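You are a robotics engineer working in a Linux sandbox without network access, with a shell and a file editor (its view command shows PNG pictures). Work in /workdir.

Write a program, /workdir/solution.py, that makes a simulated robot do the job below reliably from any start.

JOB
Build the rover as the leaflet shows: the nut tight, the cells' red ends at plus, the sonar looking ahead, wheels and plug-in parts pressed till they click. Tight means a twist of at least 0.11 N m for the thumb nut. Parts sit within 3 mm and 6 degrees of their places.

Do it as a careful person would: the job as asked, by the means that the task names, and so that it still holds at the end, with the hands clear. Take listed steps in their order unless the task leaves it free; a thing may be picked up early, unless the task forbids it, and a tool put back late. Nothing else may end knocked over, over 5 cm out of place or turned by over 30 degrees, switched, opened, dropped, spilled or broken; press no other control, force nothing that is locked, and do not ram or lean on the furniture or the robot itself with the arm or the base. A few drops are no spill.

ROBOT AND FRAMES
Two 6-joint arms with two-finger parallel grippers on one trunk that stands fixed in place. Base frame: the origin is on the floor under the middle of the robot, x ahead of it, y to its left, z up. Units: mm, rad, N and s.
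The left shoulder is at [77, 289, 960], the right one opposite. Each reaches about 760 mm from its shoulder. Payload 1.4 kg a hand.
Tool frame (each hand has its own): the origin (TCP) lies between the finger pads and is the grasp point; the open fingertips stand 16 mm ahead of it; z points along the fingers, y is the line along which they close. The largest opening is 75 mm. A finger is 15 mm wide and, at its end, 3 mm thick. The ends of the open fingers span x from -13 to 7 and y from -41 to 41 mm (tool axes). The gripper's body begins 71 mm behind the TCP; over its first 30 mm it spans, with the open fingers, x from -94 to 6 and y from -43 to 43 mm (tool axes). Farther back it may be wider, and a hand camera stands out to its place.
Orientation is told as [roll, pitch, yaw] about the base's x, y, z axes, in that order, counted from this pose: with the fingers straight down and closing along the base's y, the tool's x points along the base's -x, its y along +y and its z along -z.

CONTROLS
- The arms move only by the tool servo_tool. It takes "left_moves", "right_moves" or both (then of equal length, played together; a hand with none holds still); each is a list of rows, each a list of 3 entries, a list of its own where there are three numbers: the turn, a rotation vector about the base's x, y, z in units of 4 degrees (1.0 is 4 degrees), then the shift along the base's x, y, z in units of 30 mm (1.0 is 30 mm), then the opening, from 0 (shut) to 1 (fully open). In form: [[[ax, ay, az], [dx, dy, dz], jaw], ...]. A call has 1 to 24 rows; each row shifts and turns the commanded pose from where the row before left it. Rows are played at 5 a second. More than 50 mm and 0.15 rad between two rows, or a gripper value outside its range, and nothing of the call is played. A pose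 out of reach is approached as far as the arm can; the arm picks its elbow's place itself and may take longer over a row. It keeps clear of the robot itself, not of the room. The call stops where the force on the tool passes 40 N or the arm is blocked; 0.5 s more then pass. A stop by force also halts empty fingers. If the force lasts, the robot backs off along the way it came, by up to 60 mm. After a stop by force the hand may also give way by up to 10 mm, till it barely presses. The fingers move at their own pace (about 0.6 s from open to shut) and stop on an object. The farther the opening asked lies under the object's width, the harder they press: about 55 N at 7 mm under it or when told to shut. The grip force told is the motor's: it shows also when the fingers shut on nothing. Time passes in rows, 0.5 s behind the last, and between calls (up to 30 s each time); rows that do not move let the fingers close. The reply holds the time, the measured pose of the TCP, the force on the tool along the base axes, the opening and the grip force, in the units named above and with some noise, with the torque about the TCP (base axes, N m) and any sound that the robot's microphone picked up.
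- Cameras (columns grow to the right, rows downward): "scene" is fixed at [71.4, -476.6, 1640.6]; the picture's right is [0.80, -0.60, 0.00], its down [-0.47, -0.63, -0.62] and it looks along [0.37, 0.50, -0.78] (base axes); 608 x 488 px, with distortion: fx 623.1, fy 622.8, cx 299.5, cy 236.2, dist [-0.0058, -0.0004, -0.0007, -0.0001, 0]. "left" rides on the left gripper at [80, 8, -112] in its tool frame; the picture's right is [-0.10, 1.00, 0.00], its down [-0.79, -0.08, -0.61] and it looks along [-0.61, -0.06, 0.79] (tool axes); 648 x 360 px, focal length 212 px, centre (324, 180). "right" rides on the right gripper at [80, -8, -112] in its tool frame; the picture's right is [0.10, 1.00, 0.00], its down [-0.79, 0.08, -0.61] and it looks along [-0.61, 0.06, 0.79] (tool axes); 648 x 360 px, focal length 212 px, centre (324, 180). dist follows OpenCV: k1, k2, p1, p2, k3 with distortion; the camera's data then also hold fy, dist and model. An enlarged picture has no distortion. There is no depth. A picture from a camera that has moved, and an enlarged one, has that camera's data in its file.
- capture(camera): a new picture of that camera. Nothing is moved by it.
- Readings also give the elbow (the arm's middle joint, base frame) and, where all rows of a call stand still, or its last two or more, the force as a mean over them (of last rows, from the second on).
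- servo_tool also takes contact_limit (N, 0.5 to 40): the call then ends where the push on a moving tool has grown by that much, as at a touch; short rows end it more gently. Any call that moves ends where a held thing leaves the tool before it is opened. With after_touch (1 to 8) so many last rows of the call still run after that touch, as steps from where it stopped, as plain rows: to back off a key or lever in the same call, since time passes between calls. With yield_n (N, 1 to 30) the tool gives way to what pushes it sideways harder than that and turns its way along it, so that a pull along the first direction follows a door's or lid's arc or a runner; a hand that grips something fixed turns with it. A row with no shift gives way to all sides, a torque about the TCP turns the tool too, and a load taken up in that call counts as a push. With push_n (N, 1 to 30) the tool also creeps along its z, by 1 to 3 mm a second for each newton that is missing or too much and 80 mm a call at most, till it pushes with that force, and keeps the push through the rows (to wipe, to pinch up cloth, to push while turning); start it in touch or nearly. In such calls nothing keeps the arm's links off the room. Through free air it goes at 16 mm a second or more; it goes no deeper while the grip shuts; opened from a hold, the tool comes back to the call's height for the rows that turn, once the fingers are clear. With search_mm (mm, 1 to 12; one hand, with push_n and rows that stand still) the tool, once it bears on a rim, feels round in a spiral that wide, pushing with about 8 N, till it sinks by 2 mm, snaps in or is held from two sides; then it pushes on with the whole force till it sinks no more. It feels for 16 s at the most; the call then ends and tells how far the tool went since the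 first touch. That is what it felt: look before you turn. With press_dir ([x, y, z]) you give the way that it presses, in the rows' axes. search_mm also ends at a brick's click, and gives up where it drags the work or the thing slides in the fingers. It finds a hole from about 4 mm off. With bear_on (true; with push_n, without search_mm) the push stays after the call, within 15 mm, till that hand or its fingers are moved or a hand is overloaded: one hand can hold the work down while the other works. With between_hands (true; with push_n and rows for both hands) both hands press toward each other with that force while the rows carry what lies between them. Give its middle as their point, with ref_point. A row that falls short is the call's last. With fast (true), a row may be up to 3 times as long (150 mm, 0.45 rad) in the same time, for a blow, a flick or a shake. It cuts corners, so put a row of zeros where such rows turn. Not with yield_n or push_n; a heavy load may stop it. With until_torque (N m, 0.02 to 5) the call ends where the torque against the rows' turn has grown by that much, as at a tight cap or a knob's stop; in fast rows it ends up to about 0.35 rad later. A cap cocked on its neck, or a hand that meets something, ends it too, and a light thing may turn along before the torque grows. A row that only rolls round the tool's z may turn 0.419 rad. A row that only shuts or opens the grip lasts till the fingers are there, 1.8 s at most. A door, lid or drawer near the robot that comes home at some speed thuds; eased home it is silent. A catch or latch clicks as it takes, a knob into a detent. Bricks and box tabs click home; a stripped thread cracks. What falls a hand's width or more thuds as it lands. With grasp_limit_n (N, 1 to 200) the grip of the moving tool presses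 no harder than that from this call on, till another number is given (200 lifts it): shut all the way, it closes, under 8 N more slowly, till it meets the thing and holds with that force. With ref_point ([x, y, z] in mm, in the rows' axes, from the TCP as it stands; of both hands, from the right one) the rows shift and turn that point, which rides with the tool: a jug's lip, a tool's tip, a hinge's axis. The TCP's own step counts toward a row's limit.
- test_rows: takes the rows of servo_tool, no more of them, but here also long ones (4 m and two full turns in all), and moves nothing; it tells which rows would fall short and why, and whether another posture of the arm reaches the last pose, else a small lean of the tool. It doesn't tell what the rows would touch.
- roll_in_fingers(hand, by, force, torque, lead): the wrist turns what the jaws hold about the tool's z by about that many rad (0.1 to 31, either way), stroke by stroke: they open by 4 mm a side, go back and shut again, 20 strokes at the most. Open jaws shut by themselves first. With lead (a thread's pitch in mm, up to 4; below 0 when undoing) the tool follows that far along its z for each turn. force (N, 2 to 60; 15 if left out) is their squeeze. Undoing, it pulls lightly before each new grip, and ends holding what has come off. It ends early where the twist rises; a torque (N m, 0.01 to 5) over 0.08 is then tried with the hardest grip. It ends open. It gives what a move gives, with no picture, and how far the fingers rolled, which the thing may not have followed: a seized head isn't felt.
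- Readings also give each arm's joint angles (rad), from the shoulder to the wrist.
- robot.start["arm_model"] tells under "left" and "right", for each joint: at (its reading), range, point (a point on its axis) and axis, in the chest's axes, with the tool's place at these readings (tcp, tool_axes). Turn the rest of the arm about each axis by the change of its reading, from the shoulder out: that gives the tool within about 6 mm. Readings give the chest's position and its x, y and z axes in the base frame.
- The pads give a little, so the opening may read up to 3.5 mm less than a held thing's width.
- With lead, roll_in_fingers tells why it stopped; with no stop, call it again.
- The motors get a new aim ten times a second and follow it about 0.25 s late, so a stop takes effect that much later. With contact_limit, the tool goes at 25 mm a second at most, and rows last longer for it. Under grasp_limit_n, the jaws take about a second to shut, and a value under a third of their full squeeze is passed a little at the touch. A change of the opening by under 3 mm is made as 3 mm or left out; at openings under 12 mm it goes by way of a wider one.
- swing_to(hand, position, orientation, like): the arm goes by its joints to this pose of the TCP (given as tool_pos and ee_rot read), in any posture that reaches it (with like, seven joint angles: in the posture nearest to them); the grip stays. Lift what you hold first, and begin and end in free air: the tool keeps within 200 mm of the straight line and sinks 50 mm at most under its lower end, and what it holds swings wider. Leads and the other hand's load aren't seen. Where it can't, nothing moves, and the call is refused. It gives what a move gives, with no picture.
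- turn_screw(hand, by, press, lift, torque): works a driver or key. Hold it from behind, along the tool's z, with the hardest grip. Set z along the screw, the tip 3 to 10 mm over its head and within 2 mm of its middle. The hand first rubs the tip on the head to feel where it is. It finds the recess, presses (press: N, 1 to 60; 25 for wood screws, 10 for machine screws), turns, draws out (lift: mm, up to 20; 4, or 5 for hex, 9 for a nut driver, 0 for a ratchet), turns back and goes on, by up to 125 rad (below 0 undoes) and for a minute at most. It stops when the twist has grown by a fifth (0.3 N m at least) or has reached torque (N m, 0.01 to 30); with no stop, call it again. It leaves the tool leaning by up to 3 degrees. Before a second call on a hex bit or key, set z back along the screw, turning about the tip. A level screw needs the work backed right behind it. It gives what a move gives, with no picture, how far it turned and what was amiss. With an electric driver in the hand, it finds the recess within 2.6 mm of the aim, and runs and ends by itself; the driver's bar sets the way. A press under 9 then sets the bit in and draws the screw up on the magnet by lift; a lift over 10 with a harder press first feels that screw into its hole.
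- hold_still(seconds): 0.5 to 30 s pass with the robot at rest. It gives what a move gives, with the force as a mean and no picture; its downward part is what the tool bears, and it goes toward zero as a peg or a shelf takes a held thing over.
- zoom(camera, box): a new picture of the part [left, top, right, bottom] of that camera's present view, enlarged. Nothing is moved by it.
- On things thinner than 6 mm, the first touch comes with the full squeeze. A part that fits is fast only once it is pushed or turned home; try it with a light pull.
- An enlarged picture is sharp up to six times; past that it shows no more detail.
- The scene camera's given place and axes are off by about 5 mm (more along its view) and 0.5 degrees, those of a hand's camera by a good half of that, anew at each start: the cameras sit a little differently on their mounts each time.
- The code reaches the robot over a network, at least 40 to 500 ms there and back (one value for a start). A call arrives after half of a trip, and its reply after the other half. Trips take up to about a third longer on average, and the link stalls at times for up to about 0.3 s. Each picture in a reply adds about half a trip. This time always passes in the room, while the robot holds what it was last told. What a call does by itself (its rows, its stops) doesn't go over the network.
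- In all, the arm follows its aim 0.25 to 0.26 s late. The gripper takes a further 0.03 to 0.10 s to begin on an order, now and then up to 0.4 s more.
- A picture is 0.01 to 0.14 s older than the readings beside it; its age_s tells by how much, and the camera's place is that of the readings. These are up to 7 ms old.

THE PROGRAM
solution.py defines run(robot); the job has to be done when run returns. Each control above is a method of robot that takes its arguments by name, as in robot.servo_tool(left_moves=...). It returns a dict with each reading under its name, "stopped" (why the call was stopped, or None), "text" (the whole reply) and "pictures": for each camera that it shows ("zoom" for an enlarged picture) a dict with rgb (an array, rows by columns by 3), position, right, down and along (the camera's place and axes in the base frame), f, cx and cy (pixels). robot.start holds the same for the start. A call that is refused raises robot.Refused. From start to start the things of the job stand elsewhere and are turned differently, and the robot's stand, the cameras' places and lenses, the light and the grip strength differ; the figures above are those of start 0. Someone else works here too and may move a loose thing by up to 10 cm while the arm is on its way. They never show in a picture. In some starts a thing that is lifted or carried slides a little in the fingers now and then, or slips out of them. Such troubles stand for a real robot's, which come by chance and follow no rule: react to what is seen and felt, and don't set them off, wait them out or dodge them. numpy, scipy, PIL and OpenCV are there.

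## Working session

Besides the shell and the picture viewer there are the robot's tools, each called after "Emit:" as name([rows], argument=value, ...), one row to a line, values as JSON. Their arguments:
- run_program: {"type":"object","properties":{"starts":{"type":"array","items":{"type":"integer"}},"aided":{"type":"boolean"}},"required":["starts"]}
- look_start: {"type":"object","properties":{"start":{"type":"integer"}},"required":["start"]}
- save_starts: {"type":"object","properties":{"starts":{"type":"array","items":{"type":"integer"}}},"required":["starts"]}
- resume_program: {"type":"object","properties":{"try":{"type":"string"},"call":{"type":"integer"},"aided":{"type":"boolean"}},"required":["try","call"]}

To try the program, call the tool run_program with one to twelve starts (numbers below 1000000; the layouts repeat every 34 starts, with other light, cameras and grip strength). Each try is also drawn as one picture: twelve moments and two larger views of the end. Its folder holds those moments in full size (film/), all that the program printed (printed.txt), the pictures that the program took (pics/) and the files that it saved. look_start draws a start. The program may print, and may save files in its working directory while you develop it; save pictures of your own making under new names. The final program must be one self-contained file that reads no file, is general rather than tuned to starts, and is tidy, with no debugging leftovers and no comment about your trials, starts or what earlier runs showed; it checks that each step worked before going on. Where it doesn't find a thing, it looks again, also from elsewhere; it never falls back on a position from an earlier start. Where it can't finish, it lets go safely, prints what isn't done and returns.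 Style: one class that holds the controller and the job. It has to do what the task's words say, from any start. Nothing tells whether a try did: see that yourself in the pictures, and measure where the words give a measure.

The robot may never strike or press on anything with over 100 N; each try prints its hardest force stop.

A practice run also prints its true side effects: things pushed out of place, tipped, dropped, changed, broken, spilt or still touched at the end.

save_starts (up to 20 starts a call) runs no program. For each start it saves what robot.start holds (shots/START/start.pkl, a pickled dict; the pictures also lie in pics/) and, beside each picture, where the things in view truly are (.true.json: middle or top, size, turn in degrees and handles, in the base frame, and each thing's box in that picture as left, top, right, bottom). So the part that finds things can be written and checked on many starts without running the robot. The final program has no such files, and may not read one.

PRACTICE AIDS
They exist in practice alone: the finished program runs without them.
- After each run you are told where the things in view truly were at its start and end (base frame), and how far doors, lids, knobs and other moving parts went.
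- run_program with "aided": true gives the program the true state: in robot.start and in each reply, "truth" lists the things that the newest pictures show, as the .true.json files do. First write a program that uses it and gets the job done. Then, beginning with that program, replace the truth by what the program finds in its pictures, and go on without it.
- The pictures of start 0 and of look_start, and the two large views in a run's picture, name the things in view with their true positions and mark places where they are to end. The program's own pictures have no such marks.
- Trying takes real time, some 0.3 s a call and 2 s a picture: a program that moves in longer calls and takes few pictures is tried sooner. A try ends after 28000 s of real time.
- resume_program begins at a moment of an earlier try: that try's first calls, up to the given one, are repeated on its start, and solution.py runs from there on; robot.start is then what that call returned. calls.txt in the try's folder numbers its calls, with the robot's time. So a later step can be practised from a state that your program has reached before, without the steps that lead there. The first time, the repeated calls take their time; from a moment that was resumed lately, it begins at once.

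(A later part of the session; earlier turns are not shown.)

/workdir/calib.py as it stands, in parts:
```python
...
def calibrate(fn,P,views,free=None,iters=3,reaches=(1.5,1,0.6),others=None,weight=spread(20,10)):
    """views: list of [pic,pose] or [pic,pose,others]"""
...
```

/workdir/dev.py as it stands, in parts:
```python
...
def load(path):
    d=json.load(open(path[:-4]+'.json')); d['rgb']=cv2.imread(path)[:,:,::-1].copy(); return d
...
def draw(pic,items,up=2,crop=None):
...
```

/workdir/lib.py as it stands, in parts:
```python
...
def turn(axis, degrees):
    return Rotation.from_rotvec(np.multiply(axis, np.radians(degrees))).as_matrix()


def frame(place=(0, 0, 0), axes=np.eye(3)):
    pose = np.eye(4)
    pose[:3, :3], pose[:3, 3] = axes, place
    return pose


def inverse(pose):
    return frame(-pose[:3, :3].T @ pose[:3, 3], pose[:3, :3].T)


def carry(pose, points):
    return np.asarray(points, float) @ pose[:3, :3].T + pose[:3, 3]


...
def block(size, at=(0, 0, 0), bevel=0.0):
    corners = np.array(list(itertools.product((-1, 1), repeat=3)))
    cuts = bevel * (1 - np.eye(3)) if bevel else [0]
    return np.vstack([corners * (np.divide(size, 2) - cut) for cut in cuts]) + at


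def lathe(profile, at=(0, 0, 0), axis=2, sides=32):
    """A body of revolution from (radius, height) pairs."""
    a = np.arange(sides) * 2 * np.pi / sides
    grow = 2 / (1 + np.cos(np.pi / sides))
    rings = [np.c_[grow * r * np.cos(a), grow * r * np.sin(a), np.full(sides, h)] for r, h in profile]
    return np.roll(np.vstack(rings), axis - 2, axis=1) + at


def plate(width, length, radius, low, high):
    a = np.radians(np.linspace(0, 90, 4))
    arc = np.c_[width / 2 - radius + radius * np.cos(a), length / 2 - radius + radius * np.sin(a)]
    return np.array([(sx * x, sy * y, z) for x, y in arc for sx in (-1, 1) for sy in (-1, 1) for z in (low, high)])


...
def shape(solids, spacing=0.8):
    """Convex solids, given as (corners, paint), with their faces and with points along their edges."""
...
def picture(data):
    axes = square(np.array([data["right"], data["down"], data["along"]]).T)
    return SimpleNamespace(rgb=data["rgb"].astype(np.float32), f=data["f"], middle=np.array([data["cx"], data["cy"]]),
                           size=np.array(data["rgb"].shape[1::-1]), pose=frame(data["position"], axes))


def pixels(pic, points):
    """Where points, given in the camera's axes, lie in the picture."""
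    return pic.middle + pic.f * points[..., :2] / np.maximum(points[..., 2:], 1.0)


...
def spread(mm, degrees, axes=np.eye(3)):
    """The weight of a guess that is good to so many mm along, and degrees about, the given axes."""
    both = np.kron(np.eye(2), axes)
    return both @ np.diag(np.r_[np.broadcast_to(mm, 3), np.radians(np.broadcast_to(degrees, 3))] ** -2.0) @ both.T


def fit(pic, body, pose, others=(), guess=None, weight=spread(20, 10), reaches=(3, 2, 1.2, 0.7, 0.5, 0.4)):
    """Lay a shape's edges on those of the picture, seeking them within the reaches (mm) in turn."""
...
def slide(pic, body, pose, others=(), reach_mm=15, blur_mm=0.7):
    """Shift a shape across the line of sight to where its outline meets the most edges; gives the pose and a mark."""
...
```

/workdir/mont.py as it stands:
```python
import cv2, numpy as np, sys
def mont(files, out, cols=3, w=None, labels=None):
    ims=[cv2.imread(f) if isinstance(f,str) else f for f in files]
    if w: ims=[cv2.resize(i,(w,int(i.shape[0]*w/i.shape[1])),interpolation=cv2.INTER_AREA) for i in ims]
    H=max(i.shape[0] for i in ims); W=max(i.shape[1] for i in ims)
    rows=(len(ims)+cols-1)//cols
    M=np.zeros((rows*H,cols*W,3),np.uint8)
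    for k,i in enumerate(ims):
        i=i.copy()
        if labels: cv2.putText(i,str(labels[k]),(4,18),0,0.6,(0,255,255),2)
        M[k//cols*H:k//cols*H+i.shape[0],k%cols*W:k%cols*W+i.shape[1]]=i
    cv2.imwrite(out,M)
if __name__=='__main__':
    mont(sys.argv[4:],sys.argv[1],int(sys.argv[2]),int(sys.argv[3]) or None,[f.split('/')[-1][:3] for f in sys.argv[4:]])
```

View /workdir/tmp/a.png

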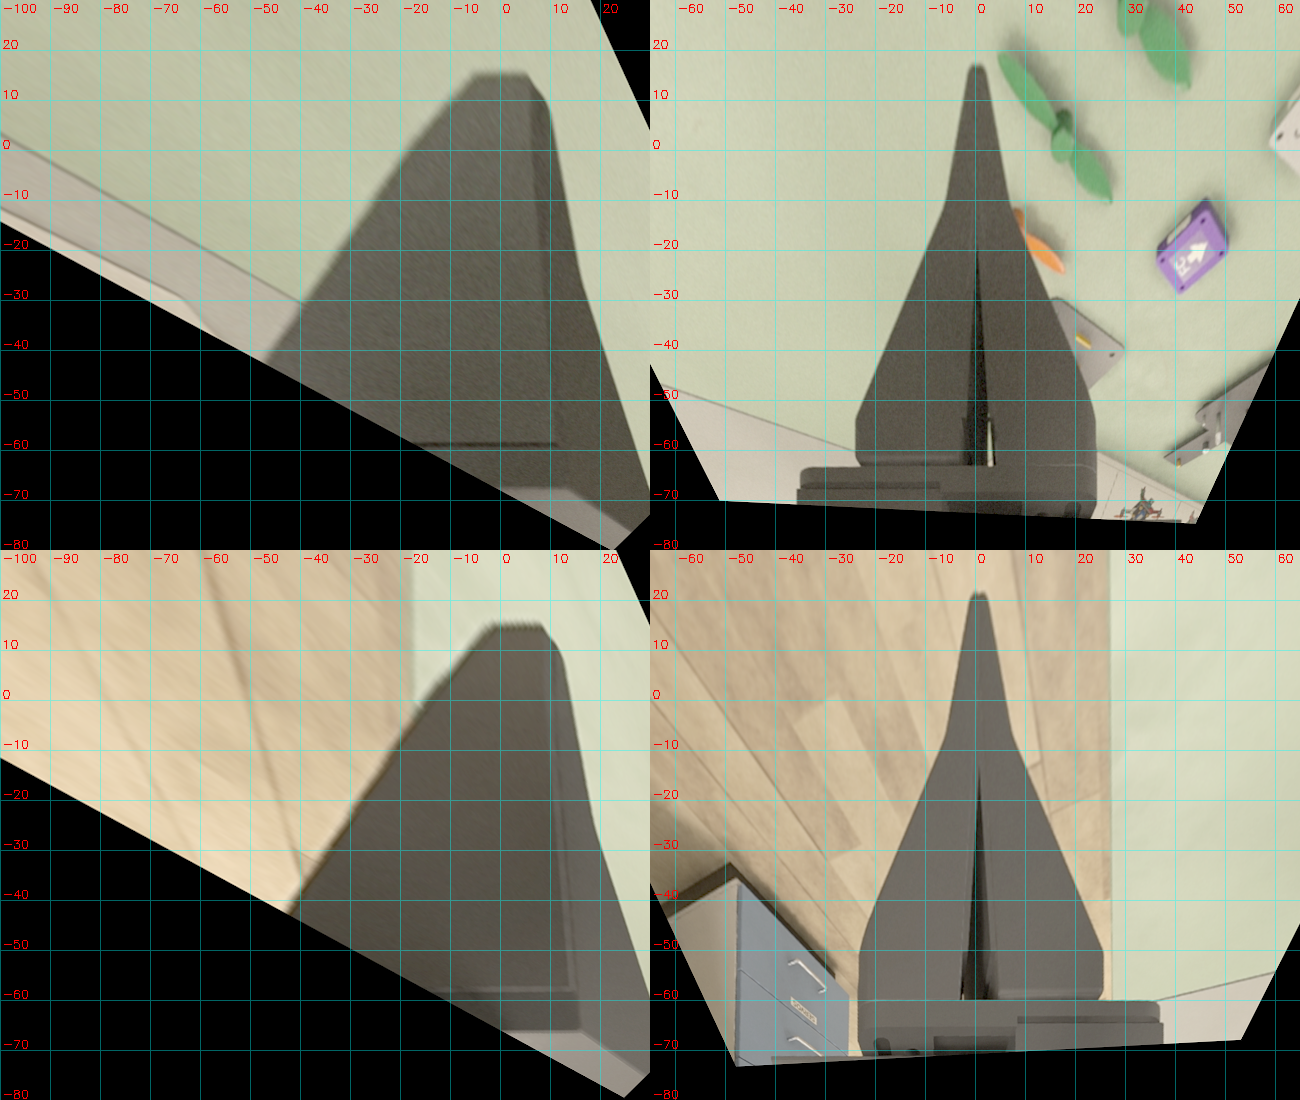

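View /workdir/tmp/b.png

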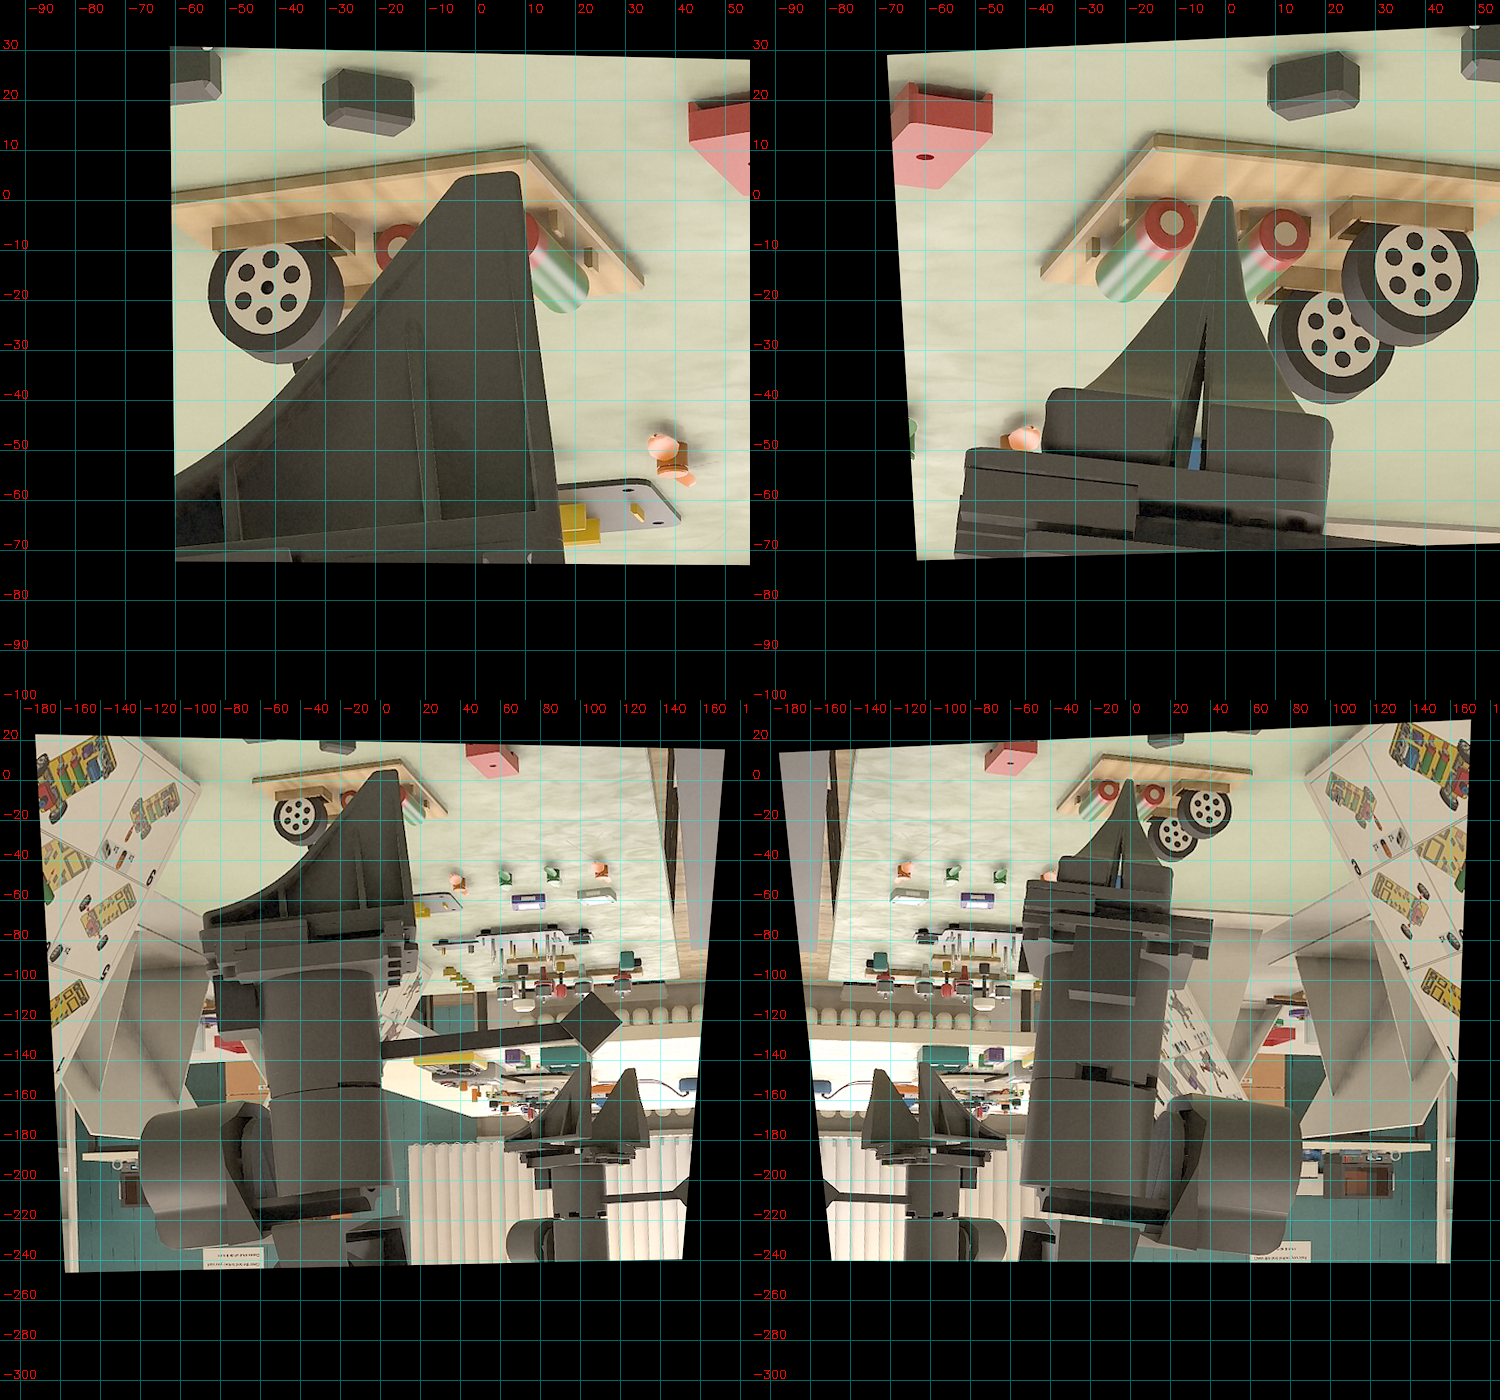

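```bash
cd /workdir
cat > pm.py <<'EOF'
from lib import *
def motor(p): return [(block((p['a'],20,20),(-19+p['a']/2,0,0),p['b1']),'steel'),(block((38-p['a'],20,20),(p['a']/2,0,0),p['b2']),'gold'),
    (lathe([(p['r1'],19),(p['r1'],p['c'])],axis=0,sides=16),'steel'),(lathe([(p['r2'],p['c']),(p['r2'],35.5),(p['r3'],37)],axis=0,sides=16),'steel')]
def clamp(p): return [(plate(58,p['w'],p['r'],p['leg'],p['h']),'red')]+[(block((p['ll'],3,p['leg']),(sx*p['lx'],sy*(p['w']/2-1.5),p['leg']/2)),'red') for sx in(-1,1) for sy in(-1,1)]+[(lathe([(p['hole'],p['h']),(p['hole'],p['h']+.05)],sides=16),'black')]
def nut(p): return [(lathe([(p['r'],p['h1']),(p['r'],14)]),'sky'),(lathe([(p['rb'],0),(p['rb'],p['h1'])]),'sky'),(lathe([(p['hole'],14),(p['hole'],14.05)],sides=16),'black')]
def wheel(p): return [(lathe([(22,-p['w']),(22,p['w'])],axis=0,sides=48),'black'),(lathe([(p['hub'],-p['hw']),(p['hub'],p['hw'])],axis=0),'cream'),(lathe([(p['hole'],-p['hw']-.05),(p['hole'],p['hw']+.05)],axis=0,sides=16),'black')]
def cell(p): return [(lathe([(p['r'],-32.5),(p['r'],p['a'])],axis=0),'green'),(lathe([(p['r'],p['a']),(p['r'],p['e'])],axis=0),'red'),(lathe([(p['rb'],p['e']),(p['rb'],32.5)],axis=0,sides=16),'steel')]
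def controller(p): return [(block((44,p['w'],p['h']),bevel=p['b']),'blue')]
def radio(p): return [(block((p['w'],24,p['h']),bevel=p['b']),'purple')]
def sensor(p): return [(block((p['w'],p['w'],26),bevel=p['b']),'black')]
def sonar(p): return [(block((36,p['t'],p['h']),bevel=p['b']),'cream')]+[(lathe([(p['r'],-14),(p['r'],-p['t']/2)],(s*p['ex'],0,p['ez']),axis=1,sides=24),'steel') for s in(-1,1)]
def lamp(p): return [(lathe([(p['r'],0),(p['r'],p['a'])]),'black'),(lathe([(p['r'],p['a']),(p['r'],p['z1']),(p['r2'],p['z2']),(p['r3'],p['z3']),(1,35)]),'orange')]
I=np.eye(3)
M={'gear motor':(motor,dict(a=24,b1=2,b2=1,r1=3.5,c=24,r2=2,r3=1),I),
'motor clamp':(clamp,dict(w=27,r=2,leg=4,h=13,ll=14,lx=21,hole=3),I),
'thumb nut':(nut,dict(r=9.8,h1=4,rb=6,hole=2.8),I),
'rover wheel':(wheel,dict(w=8,hub=15,hw=8.2,hole=2.2),I),
'round cell':(cell,dict(r=9,a=20,e=31.5,rb=4),I),
'rover controller':(controller,dict(w=28,h=16,b=2),I),
'radio module':(radio,dict(w=18,h=16,b=2),I),
'line sensor':(sensor,dict(w=14,b=2),turn(X,90)),
'sonar module':(sonar,dict(t=12,h=28,b=2,r=7,ex=9,ez=3),turn(X,90)),
'tail lamp':(lamp,dict(r=8,a=13,z1=27,r2=7,z2=31,r3=4,z3=34),turn(X,90))}
def fingers(p,w):
    S=[]
    for s in(-1,1):
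        sec=lambda z,xf,xb,t,g=0,tb=None:[(xf,s*(w/2+g),z),(xf,s*(w/2+t),z),(xb,s*(w/2+g),z),(xb,s*(w/2+(t if tb is None else tb)),z)]
        a=sec(16,p['xf0'],p['xb0'],p['t0']); b=sec(p['z1'],p['xf1'],p['xb1'],p['t1'],0,p['t1']); c=sec(p['z2'],p['xf2'],p['xb2'],p['t2'],p['g2'],p['t2'])
        S+=[(np.array(a+b),'finger'),(np.array(b+c),'finger'),(block((100,40,40),(-42,s*(w/2+5),-73)),'unsure')]
    return S
FP=dict(xf0=6.5,xb0=-5,t0=1.7,z1=-10,xf1=6.5,xb1=-26,t1=6.3,z2=-52,xf2=6.5,xb2=-54,t2=24,g2=2.5)
EOF
cat > t6.py <<'EOF'
from calib import *
from pm import *
from mont import mont
import json
def search(p,B,R,C,z0):
    c=[]
    mid=(B.corners.max(0)+B.corners.min(0))/2
    for y in range(0,360,15):
        Rr=turn(Z,y)@R; T=frame(C-Rr@mid,Rr)
        c.append(slide(p,B,inverse(p.pose)@T,reach_mm=22,blur_mm=0.8))
    c.sort(key=lambda a:-a[1])
    return max((fit(p,B,T,weight=spread(10,(3,3,15),inverse(p.pose)[:3,:3])) for T,m in c[:5]),key=lambda r:r.score)
V={k:[] for k in M}
for s in (13,17):
    for e in pickle.load(open(f'runs/008_start{s}/log.pkl','rb')):
        if e['kind'] in M: V[e['kind']].append((picture(e['pic']),np.array(e['truth']['centre'])))
T14=json.load(open('shots/14/pics/000_scene.true.json'))['things']
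for i,t in enumerate([t for t in T14 if t['name'] in M]): V[t['name']].append((picture(dev.load(f'runs/006_start14/pics/{i+4:03d}_zoom.png')),np.array(t['centre'])))
ims=[];out={}
for k,(fn,P,R) in M.items():
    B=shape(fn(P)); views=[]
    for p,C in V[k]:
        r=search(p,B,R,C,0); views.append([p,r.pose])
    print(k,end=' '); P=calibrate(fn,dict(P),views,iters=4,weight=spread(10,4)); B=shape(fn(P)); out[k]=(P,views)
    for p,T in views[:2]+views[-1:]:
        im=dev.draw(p,[(B,T)],1); u,v=pixels(p,carry(T,B.corners.mean(0))).astype(int); u=np.clip(u,160,p.size[0]-160); v=np.clip(v,150,p.size[1]-150)
        ims.append(im[v-150:v+150,u-160:u+160])
mont(ims,'tmp/a.png',6); pickle.dump(out,open('tmp/parts.pkl','wb'))
EOF
export OMP_NUM_THREADS=1; time python3 t6.py
```

```text
Traceback (most recent call last):
  File "/workdir/t6.py", line 18, in <module>
    for i,t in enumerate([t for t in T14 if t['name'] in M]): V[t['name']].append((picture(dev.load(f'runs/006_start14/pics/{i+4:03d}_zoom.png')),np.array(t['centre'])))
                                                                                           ~~~~~~~~^^^^^^^^^^^^^^^^^^^^^^^^^^^^^^^^^^^^^^^^^^^^^
  File "/workdir/dev.py", line 4, in load
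    d=json.load(open(path[:-4]+'.json')); d['rgb']=cv2.imread(path)[:,:,::-1].copy(); return d
                ~~~~^^^^^^^^^^^^^^^^^^^
FileNotFoundError: [Errno 2] No such file or directory: 'runs/006_start14/pics/011_zoom.json'

real	0m0.608s
user	0m0.401s
sys	0m0.175s
```

View /workdir/tmp/a.png

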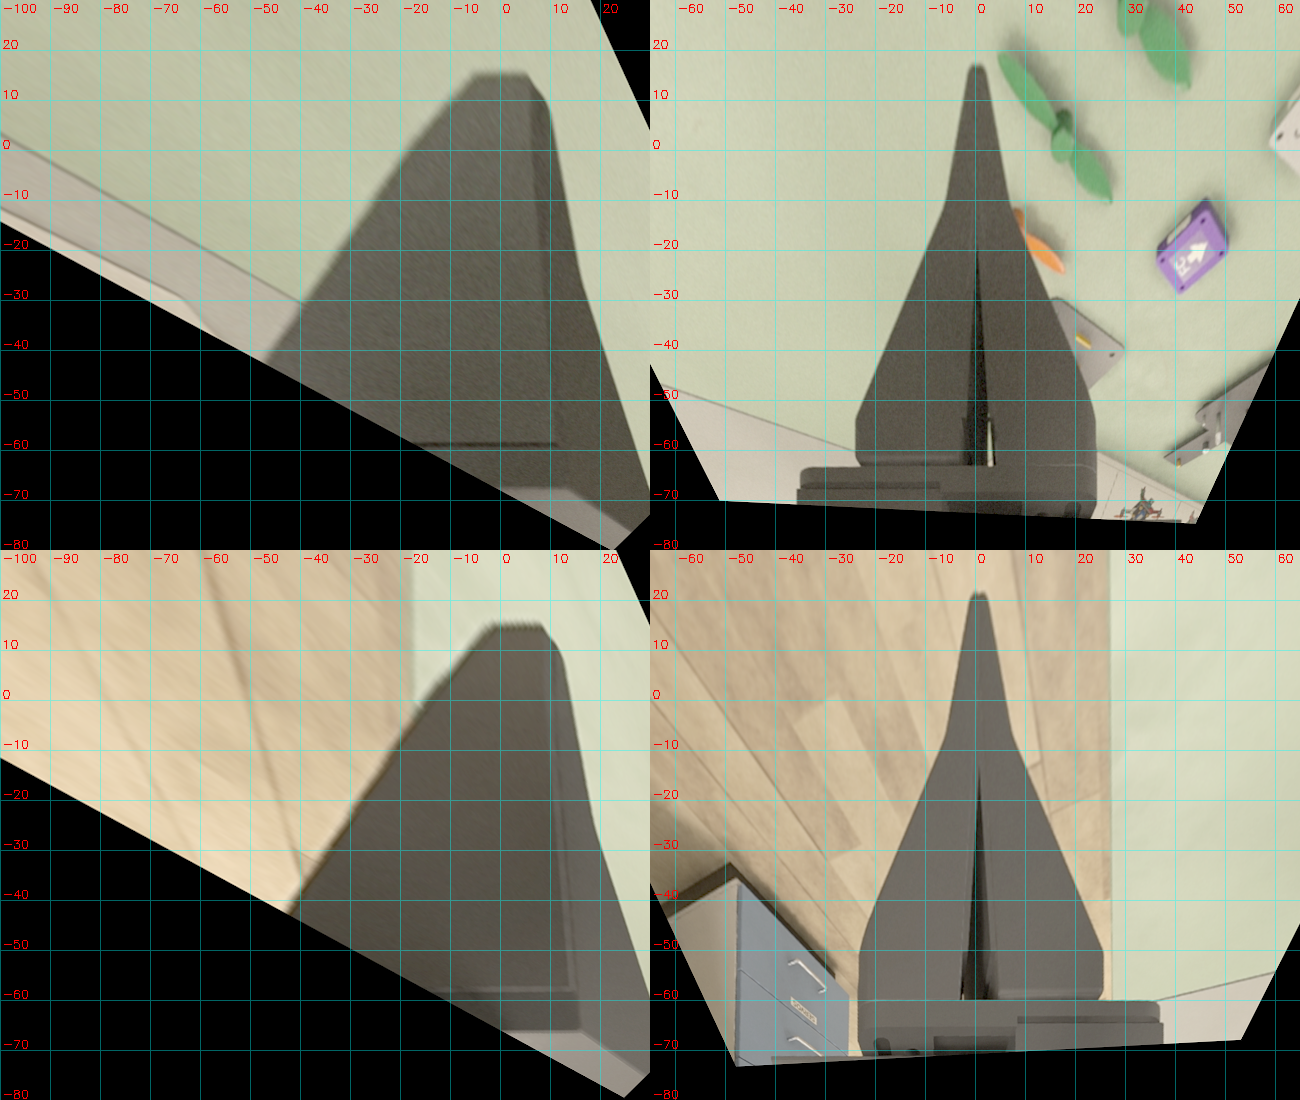

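```bash
cd /workdir; sed -i "s|^for i,t in enumerate(\[t for t in T14 if t\['name'\] in M\]): V|for i,t in enumerate([t for t in T14 if t['name'] in M]):\n  if glob.glob(f'runs/006_start14/pics/{i+4:03d}_zoom.png'): V|" t6.py; export OMP_NUM_THREADS=1; time python3 t6.py
```

```text
gear motor scores [0.38 0.44 0.55 0.73] a=23.94, b1=1.95, b2=1.01, r1=3.81, c=24.67, r2=1.83, r3=0.69
motor clamp scores [0.81 0.84 0.89 0.92] w=27.06, r=2.18, leg=3.81, h=12.86, ll=13.65, lx=19.95, hole=2.86
thumb nut scores [0.   0.37 0.92 0.92] r=9.77, h1=4.11, rb=6.30, hole=2.64
rover wheel scores [0.63 0.71 0.76 0.83] w=8.07, hub=15.82, hw=8.28, hole=2.27
round cell scores [0.74 0.75 0.81 0.88] r=8.84, a=19.65, e=31.50, rb=3.92
rover controller scores [0.   0.35 0.88 0.95] w=28.08, h=15.96, b=1.81
radio module scores [0.79 0.8  0.86 0.88] w=18.03, h=15.98, b=1.76
line sensor scores [0.69 0.74 0.88 0.93] w=14.01, b=1.79
sonar module scores [0.   0.23 0.81 0.85] t=12.05, h=28.04, b=1.81, r=6.51, ex=8.66, ez=2.96
tail lamp scores [0.   0.35 0.91 0.93] r=7.77, a=11.90, z1=27.76, r2=6.25, z2=31.65, r3=5.38, z3=33.08
real	0m20.232s
user	0m19.566s
sys	0m0.644s
```

```bash
cd /workdir && ls -la . src && wc -l src/*.py *.py
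```

```text
.:
total 120
drwxr-xr-x  9 agent agent  4096 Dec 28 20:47 .
drwxr-xr-x 22 root  root   4096 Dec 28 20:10 ..
drwxr-xr-x  2 agent agent  4096 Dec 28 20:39 __pycache__
-rw-r--r--  1 agent agent   119 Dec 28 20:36 build.py
-rw-r--r--  1 agent agent  1934 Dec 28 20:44 calib.py
-rw-r--r--  1 agent agent  2191 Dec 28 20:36 dev.py
-rw-r--r--  1 agent agent  2861 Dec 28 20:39 harness.py
-rw-r--r--  1 agent agent  1486 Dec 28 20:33 kin.py
-rw-r--r--  1 agent agent 20694 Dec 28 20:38 lib.py
-rw-r--r--  1 agent agent   764 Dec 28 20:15 mont.py
drwxr-xr-x  2 agent agent  4096 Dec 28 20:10 pics
-rw-r--r--  1 agent agent  2900 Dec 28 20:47 pm.py
drwxr-xr-x 11 agent agent  4096 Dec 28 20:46 runs
drwxr-xr-x 36 agent agent  4096 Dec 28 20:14 shots
-rw-r--r--  1 agent agent   591 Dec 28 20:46 solution.py
drwxr-xr-x  2 agent agent  4096 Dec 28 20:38 src
drwxr-xr-x  3 agent agent  4096 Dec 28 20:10 start0
-rw-r--r--  1 agent agent   764 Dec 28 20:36 t1.py
-rw-r--r--  1 agent agent  1338 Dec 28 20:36 t2.py
-rw-r--r--  1 agent agent   462 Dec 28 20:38 t3.py
-rw-r--r--  1 agent agent  1112 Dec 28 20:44 t4.py
-rw-r--r--  1 agent agent  1715 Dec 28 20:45 t5.py
-rw-r--r--  1 agent agent  1508 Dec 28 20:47 t6.py
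drwxr-xr-x  2 agent agent  4096 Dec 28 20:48 tmp

src:
total 40
drwxr-xr-x 2 agent agent 4096 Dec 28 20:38 .
drwxr-xr-x 9 agent agent 4096 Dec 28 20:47 ..
-rw-r--r-- 1 agent agent 1612 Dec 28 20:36 a_geom.py
-rw-r--r-- 1 agent agent 4764 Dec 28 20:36 b_shapes.py
-rw-r--r-- 1 agent agent 1578 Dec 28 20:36 c_models.py
-rw-r--r-- 1 agent agent 9124 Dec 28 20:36 d_vision.py
-rw-r--r-- 1 agent agent 3616 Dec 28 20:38 e_arm.py
   63 src/a_geom.py
   91 src/b_shapes.py
   25 src/c_models.py
  167 src/d_vision.py
   65 src/e_arm.py
    2 build.py
   36 calib.py
   35 dev.py
   53 harness.py
   32 kin.py
  411 lib.py
   14 mont.py
   31 pm.py
   11 solution.py
   13 t1.py
   26 t2.py
    8 t3.py
   21 t4.py
   27 t5.py
   29 t6.py
 1160 total
```

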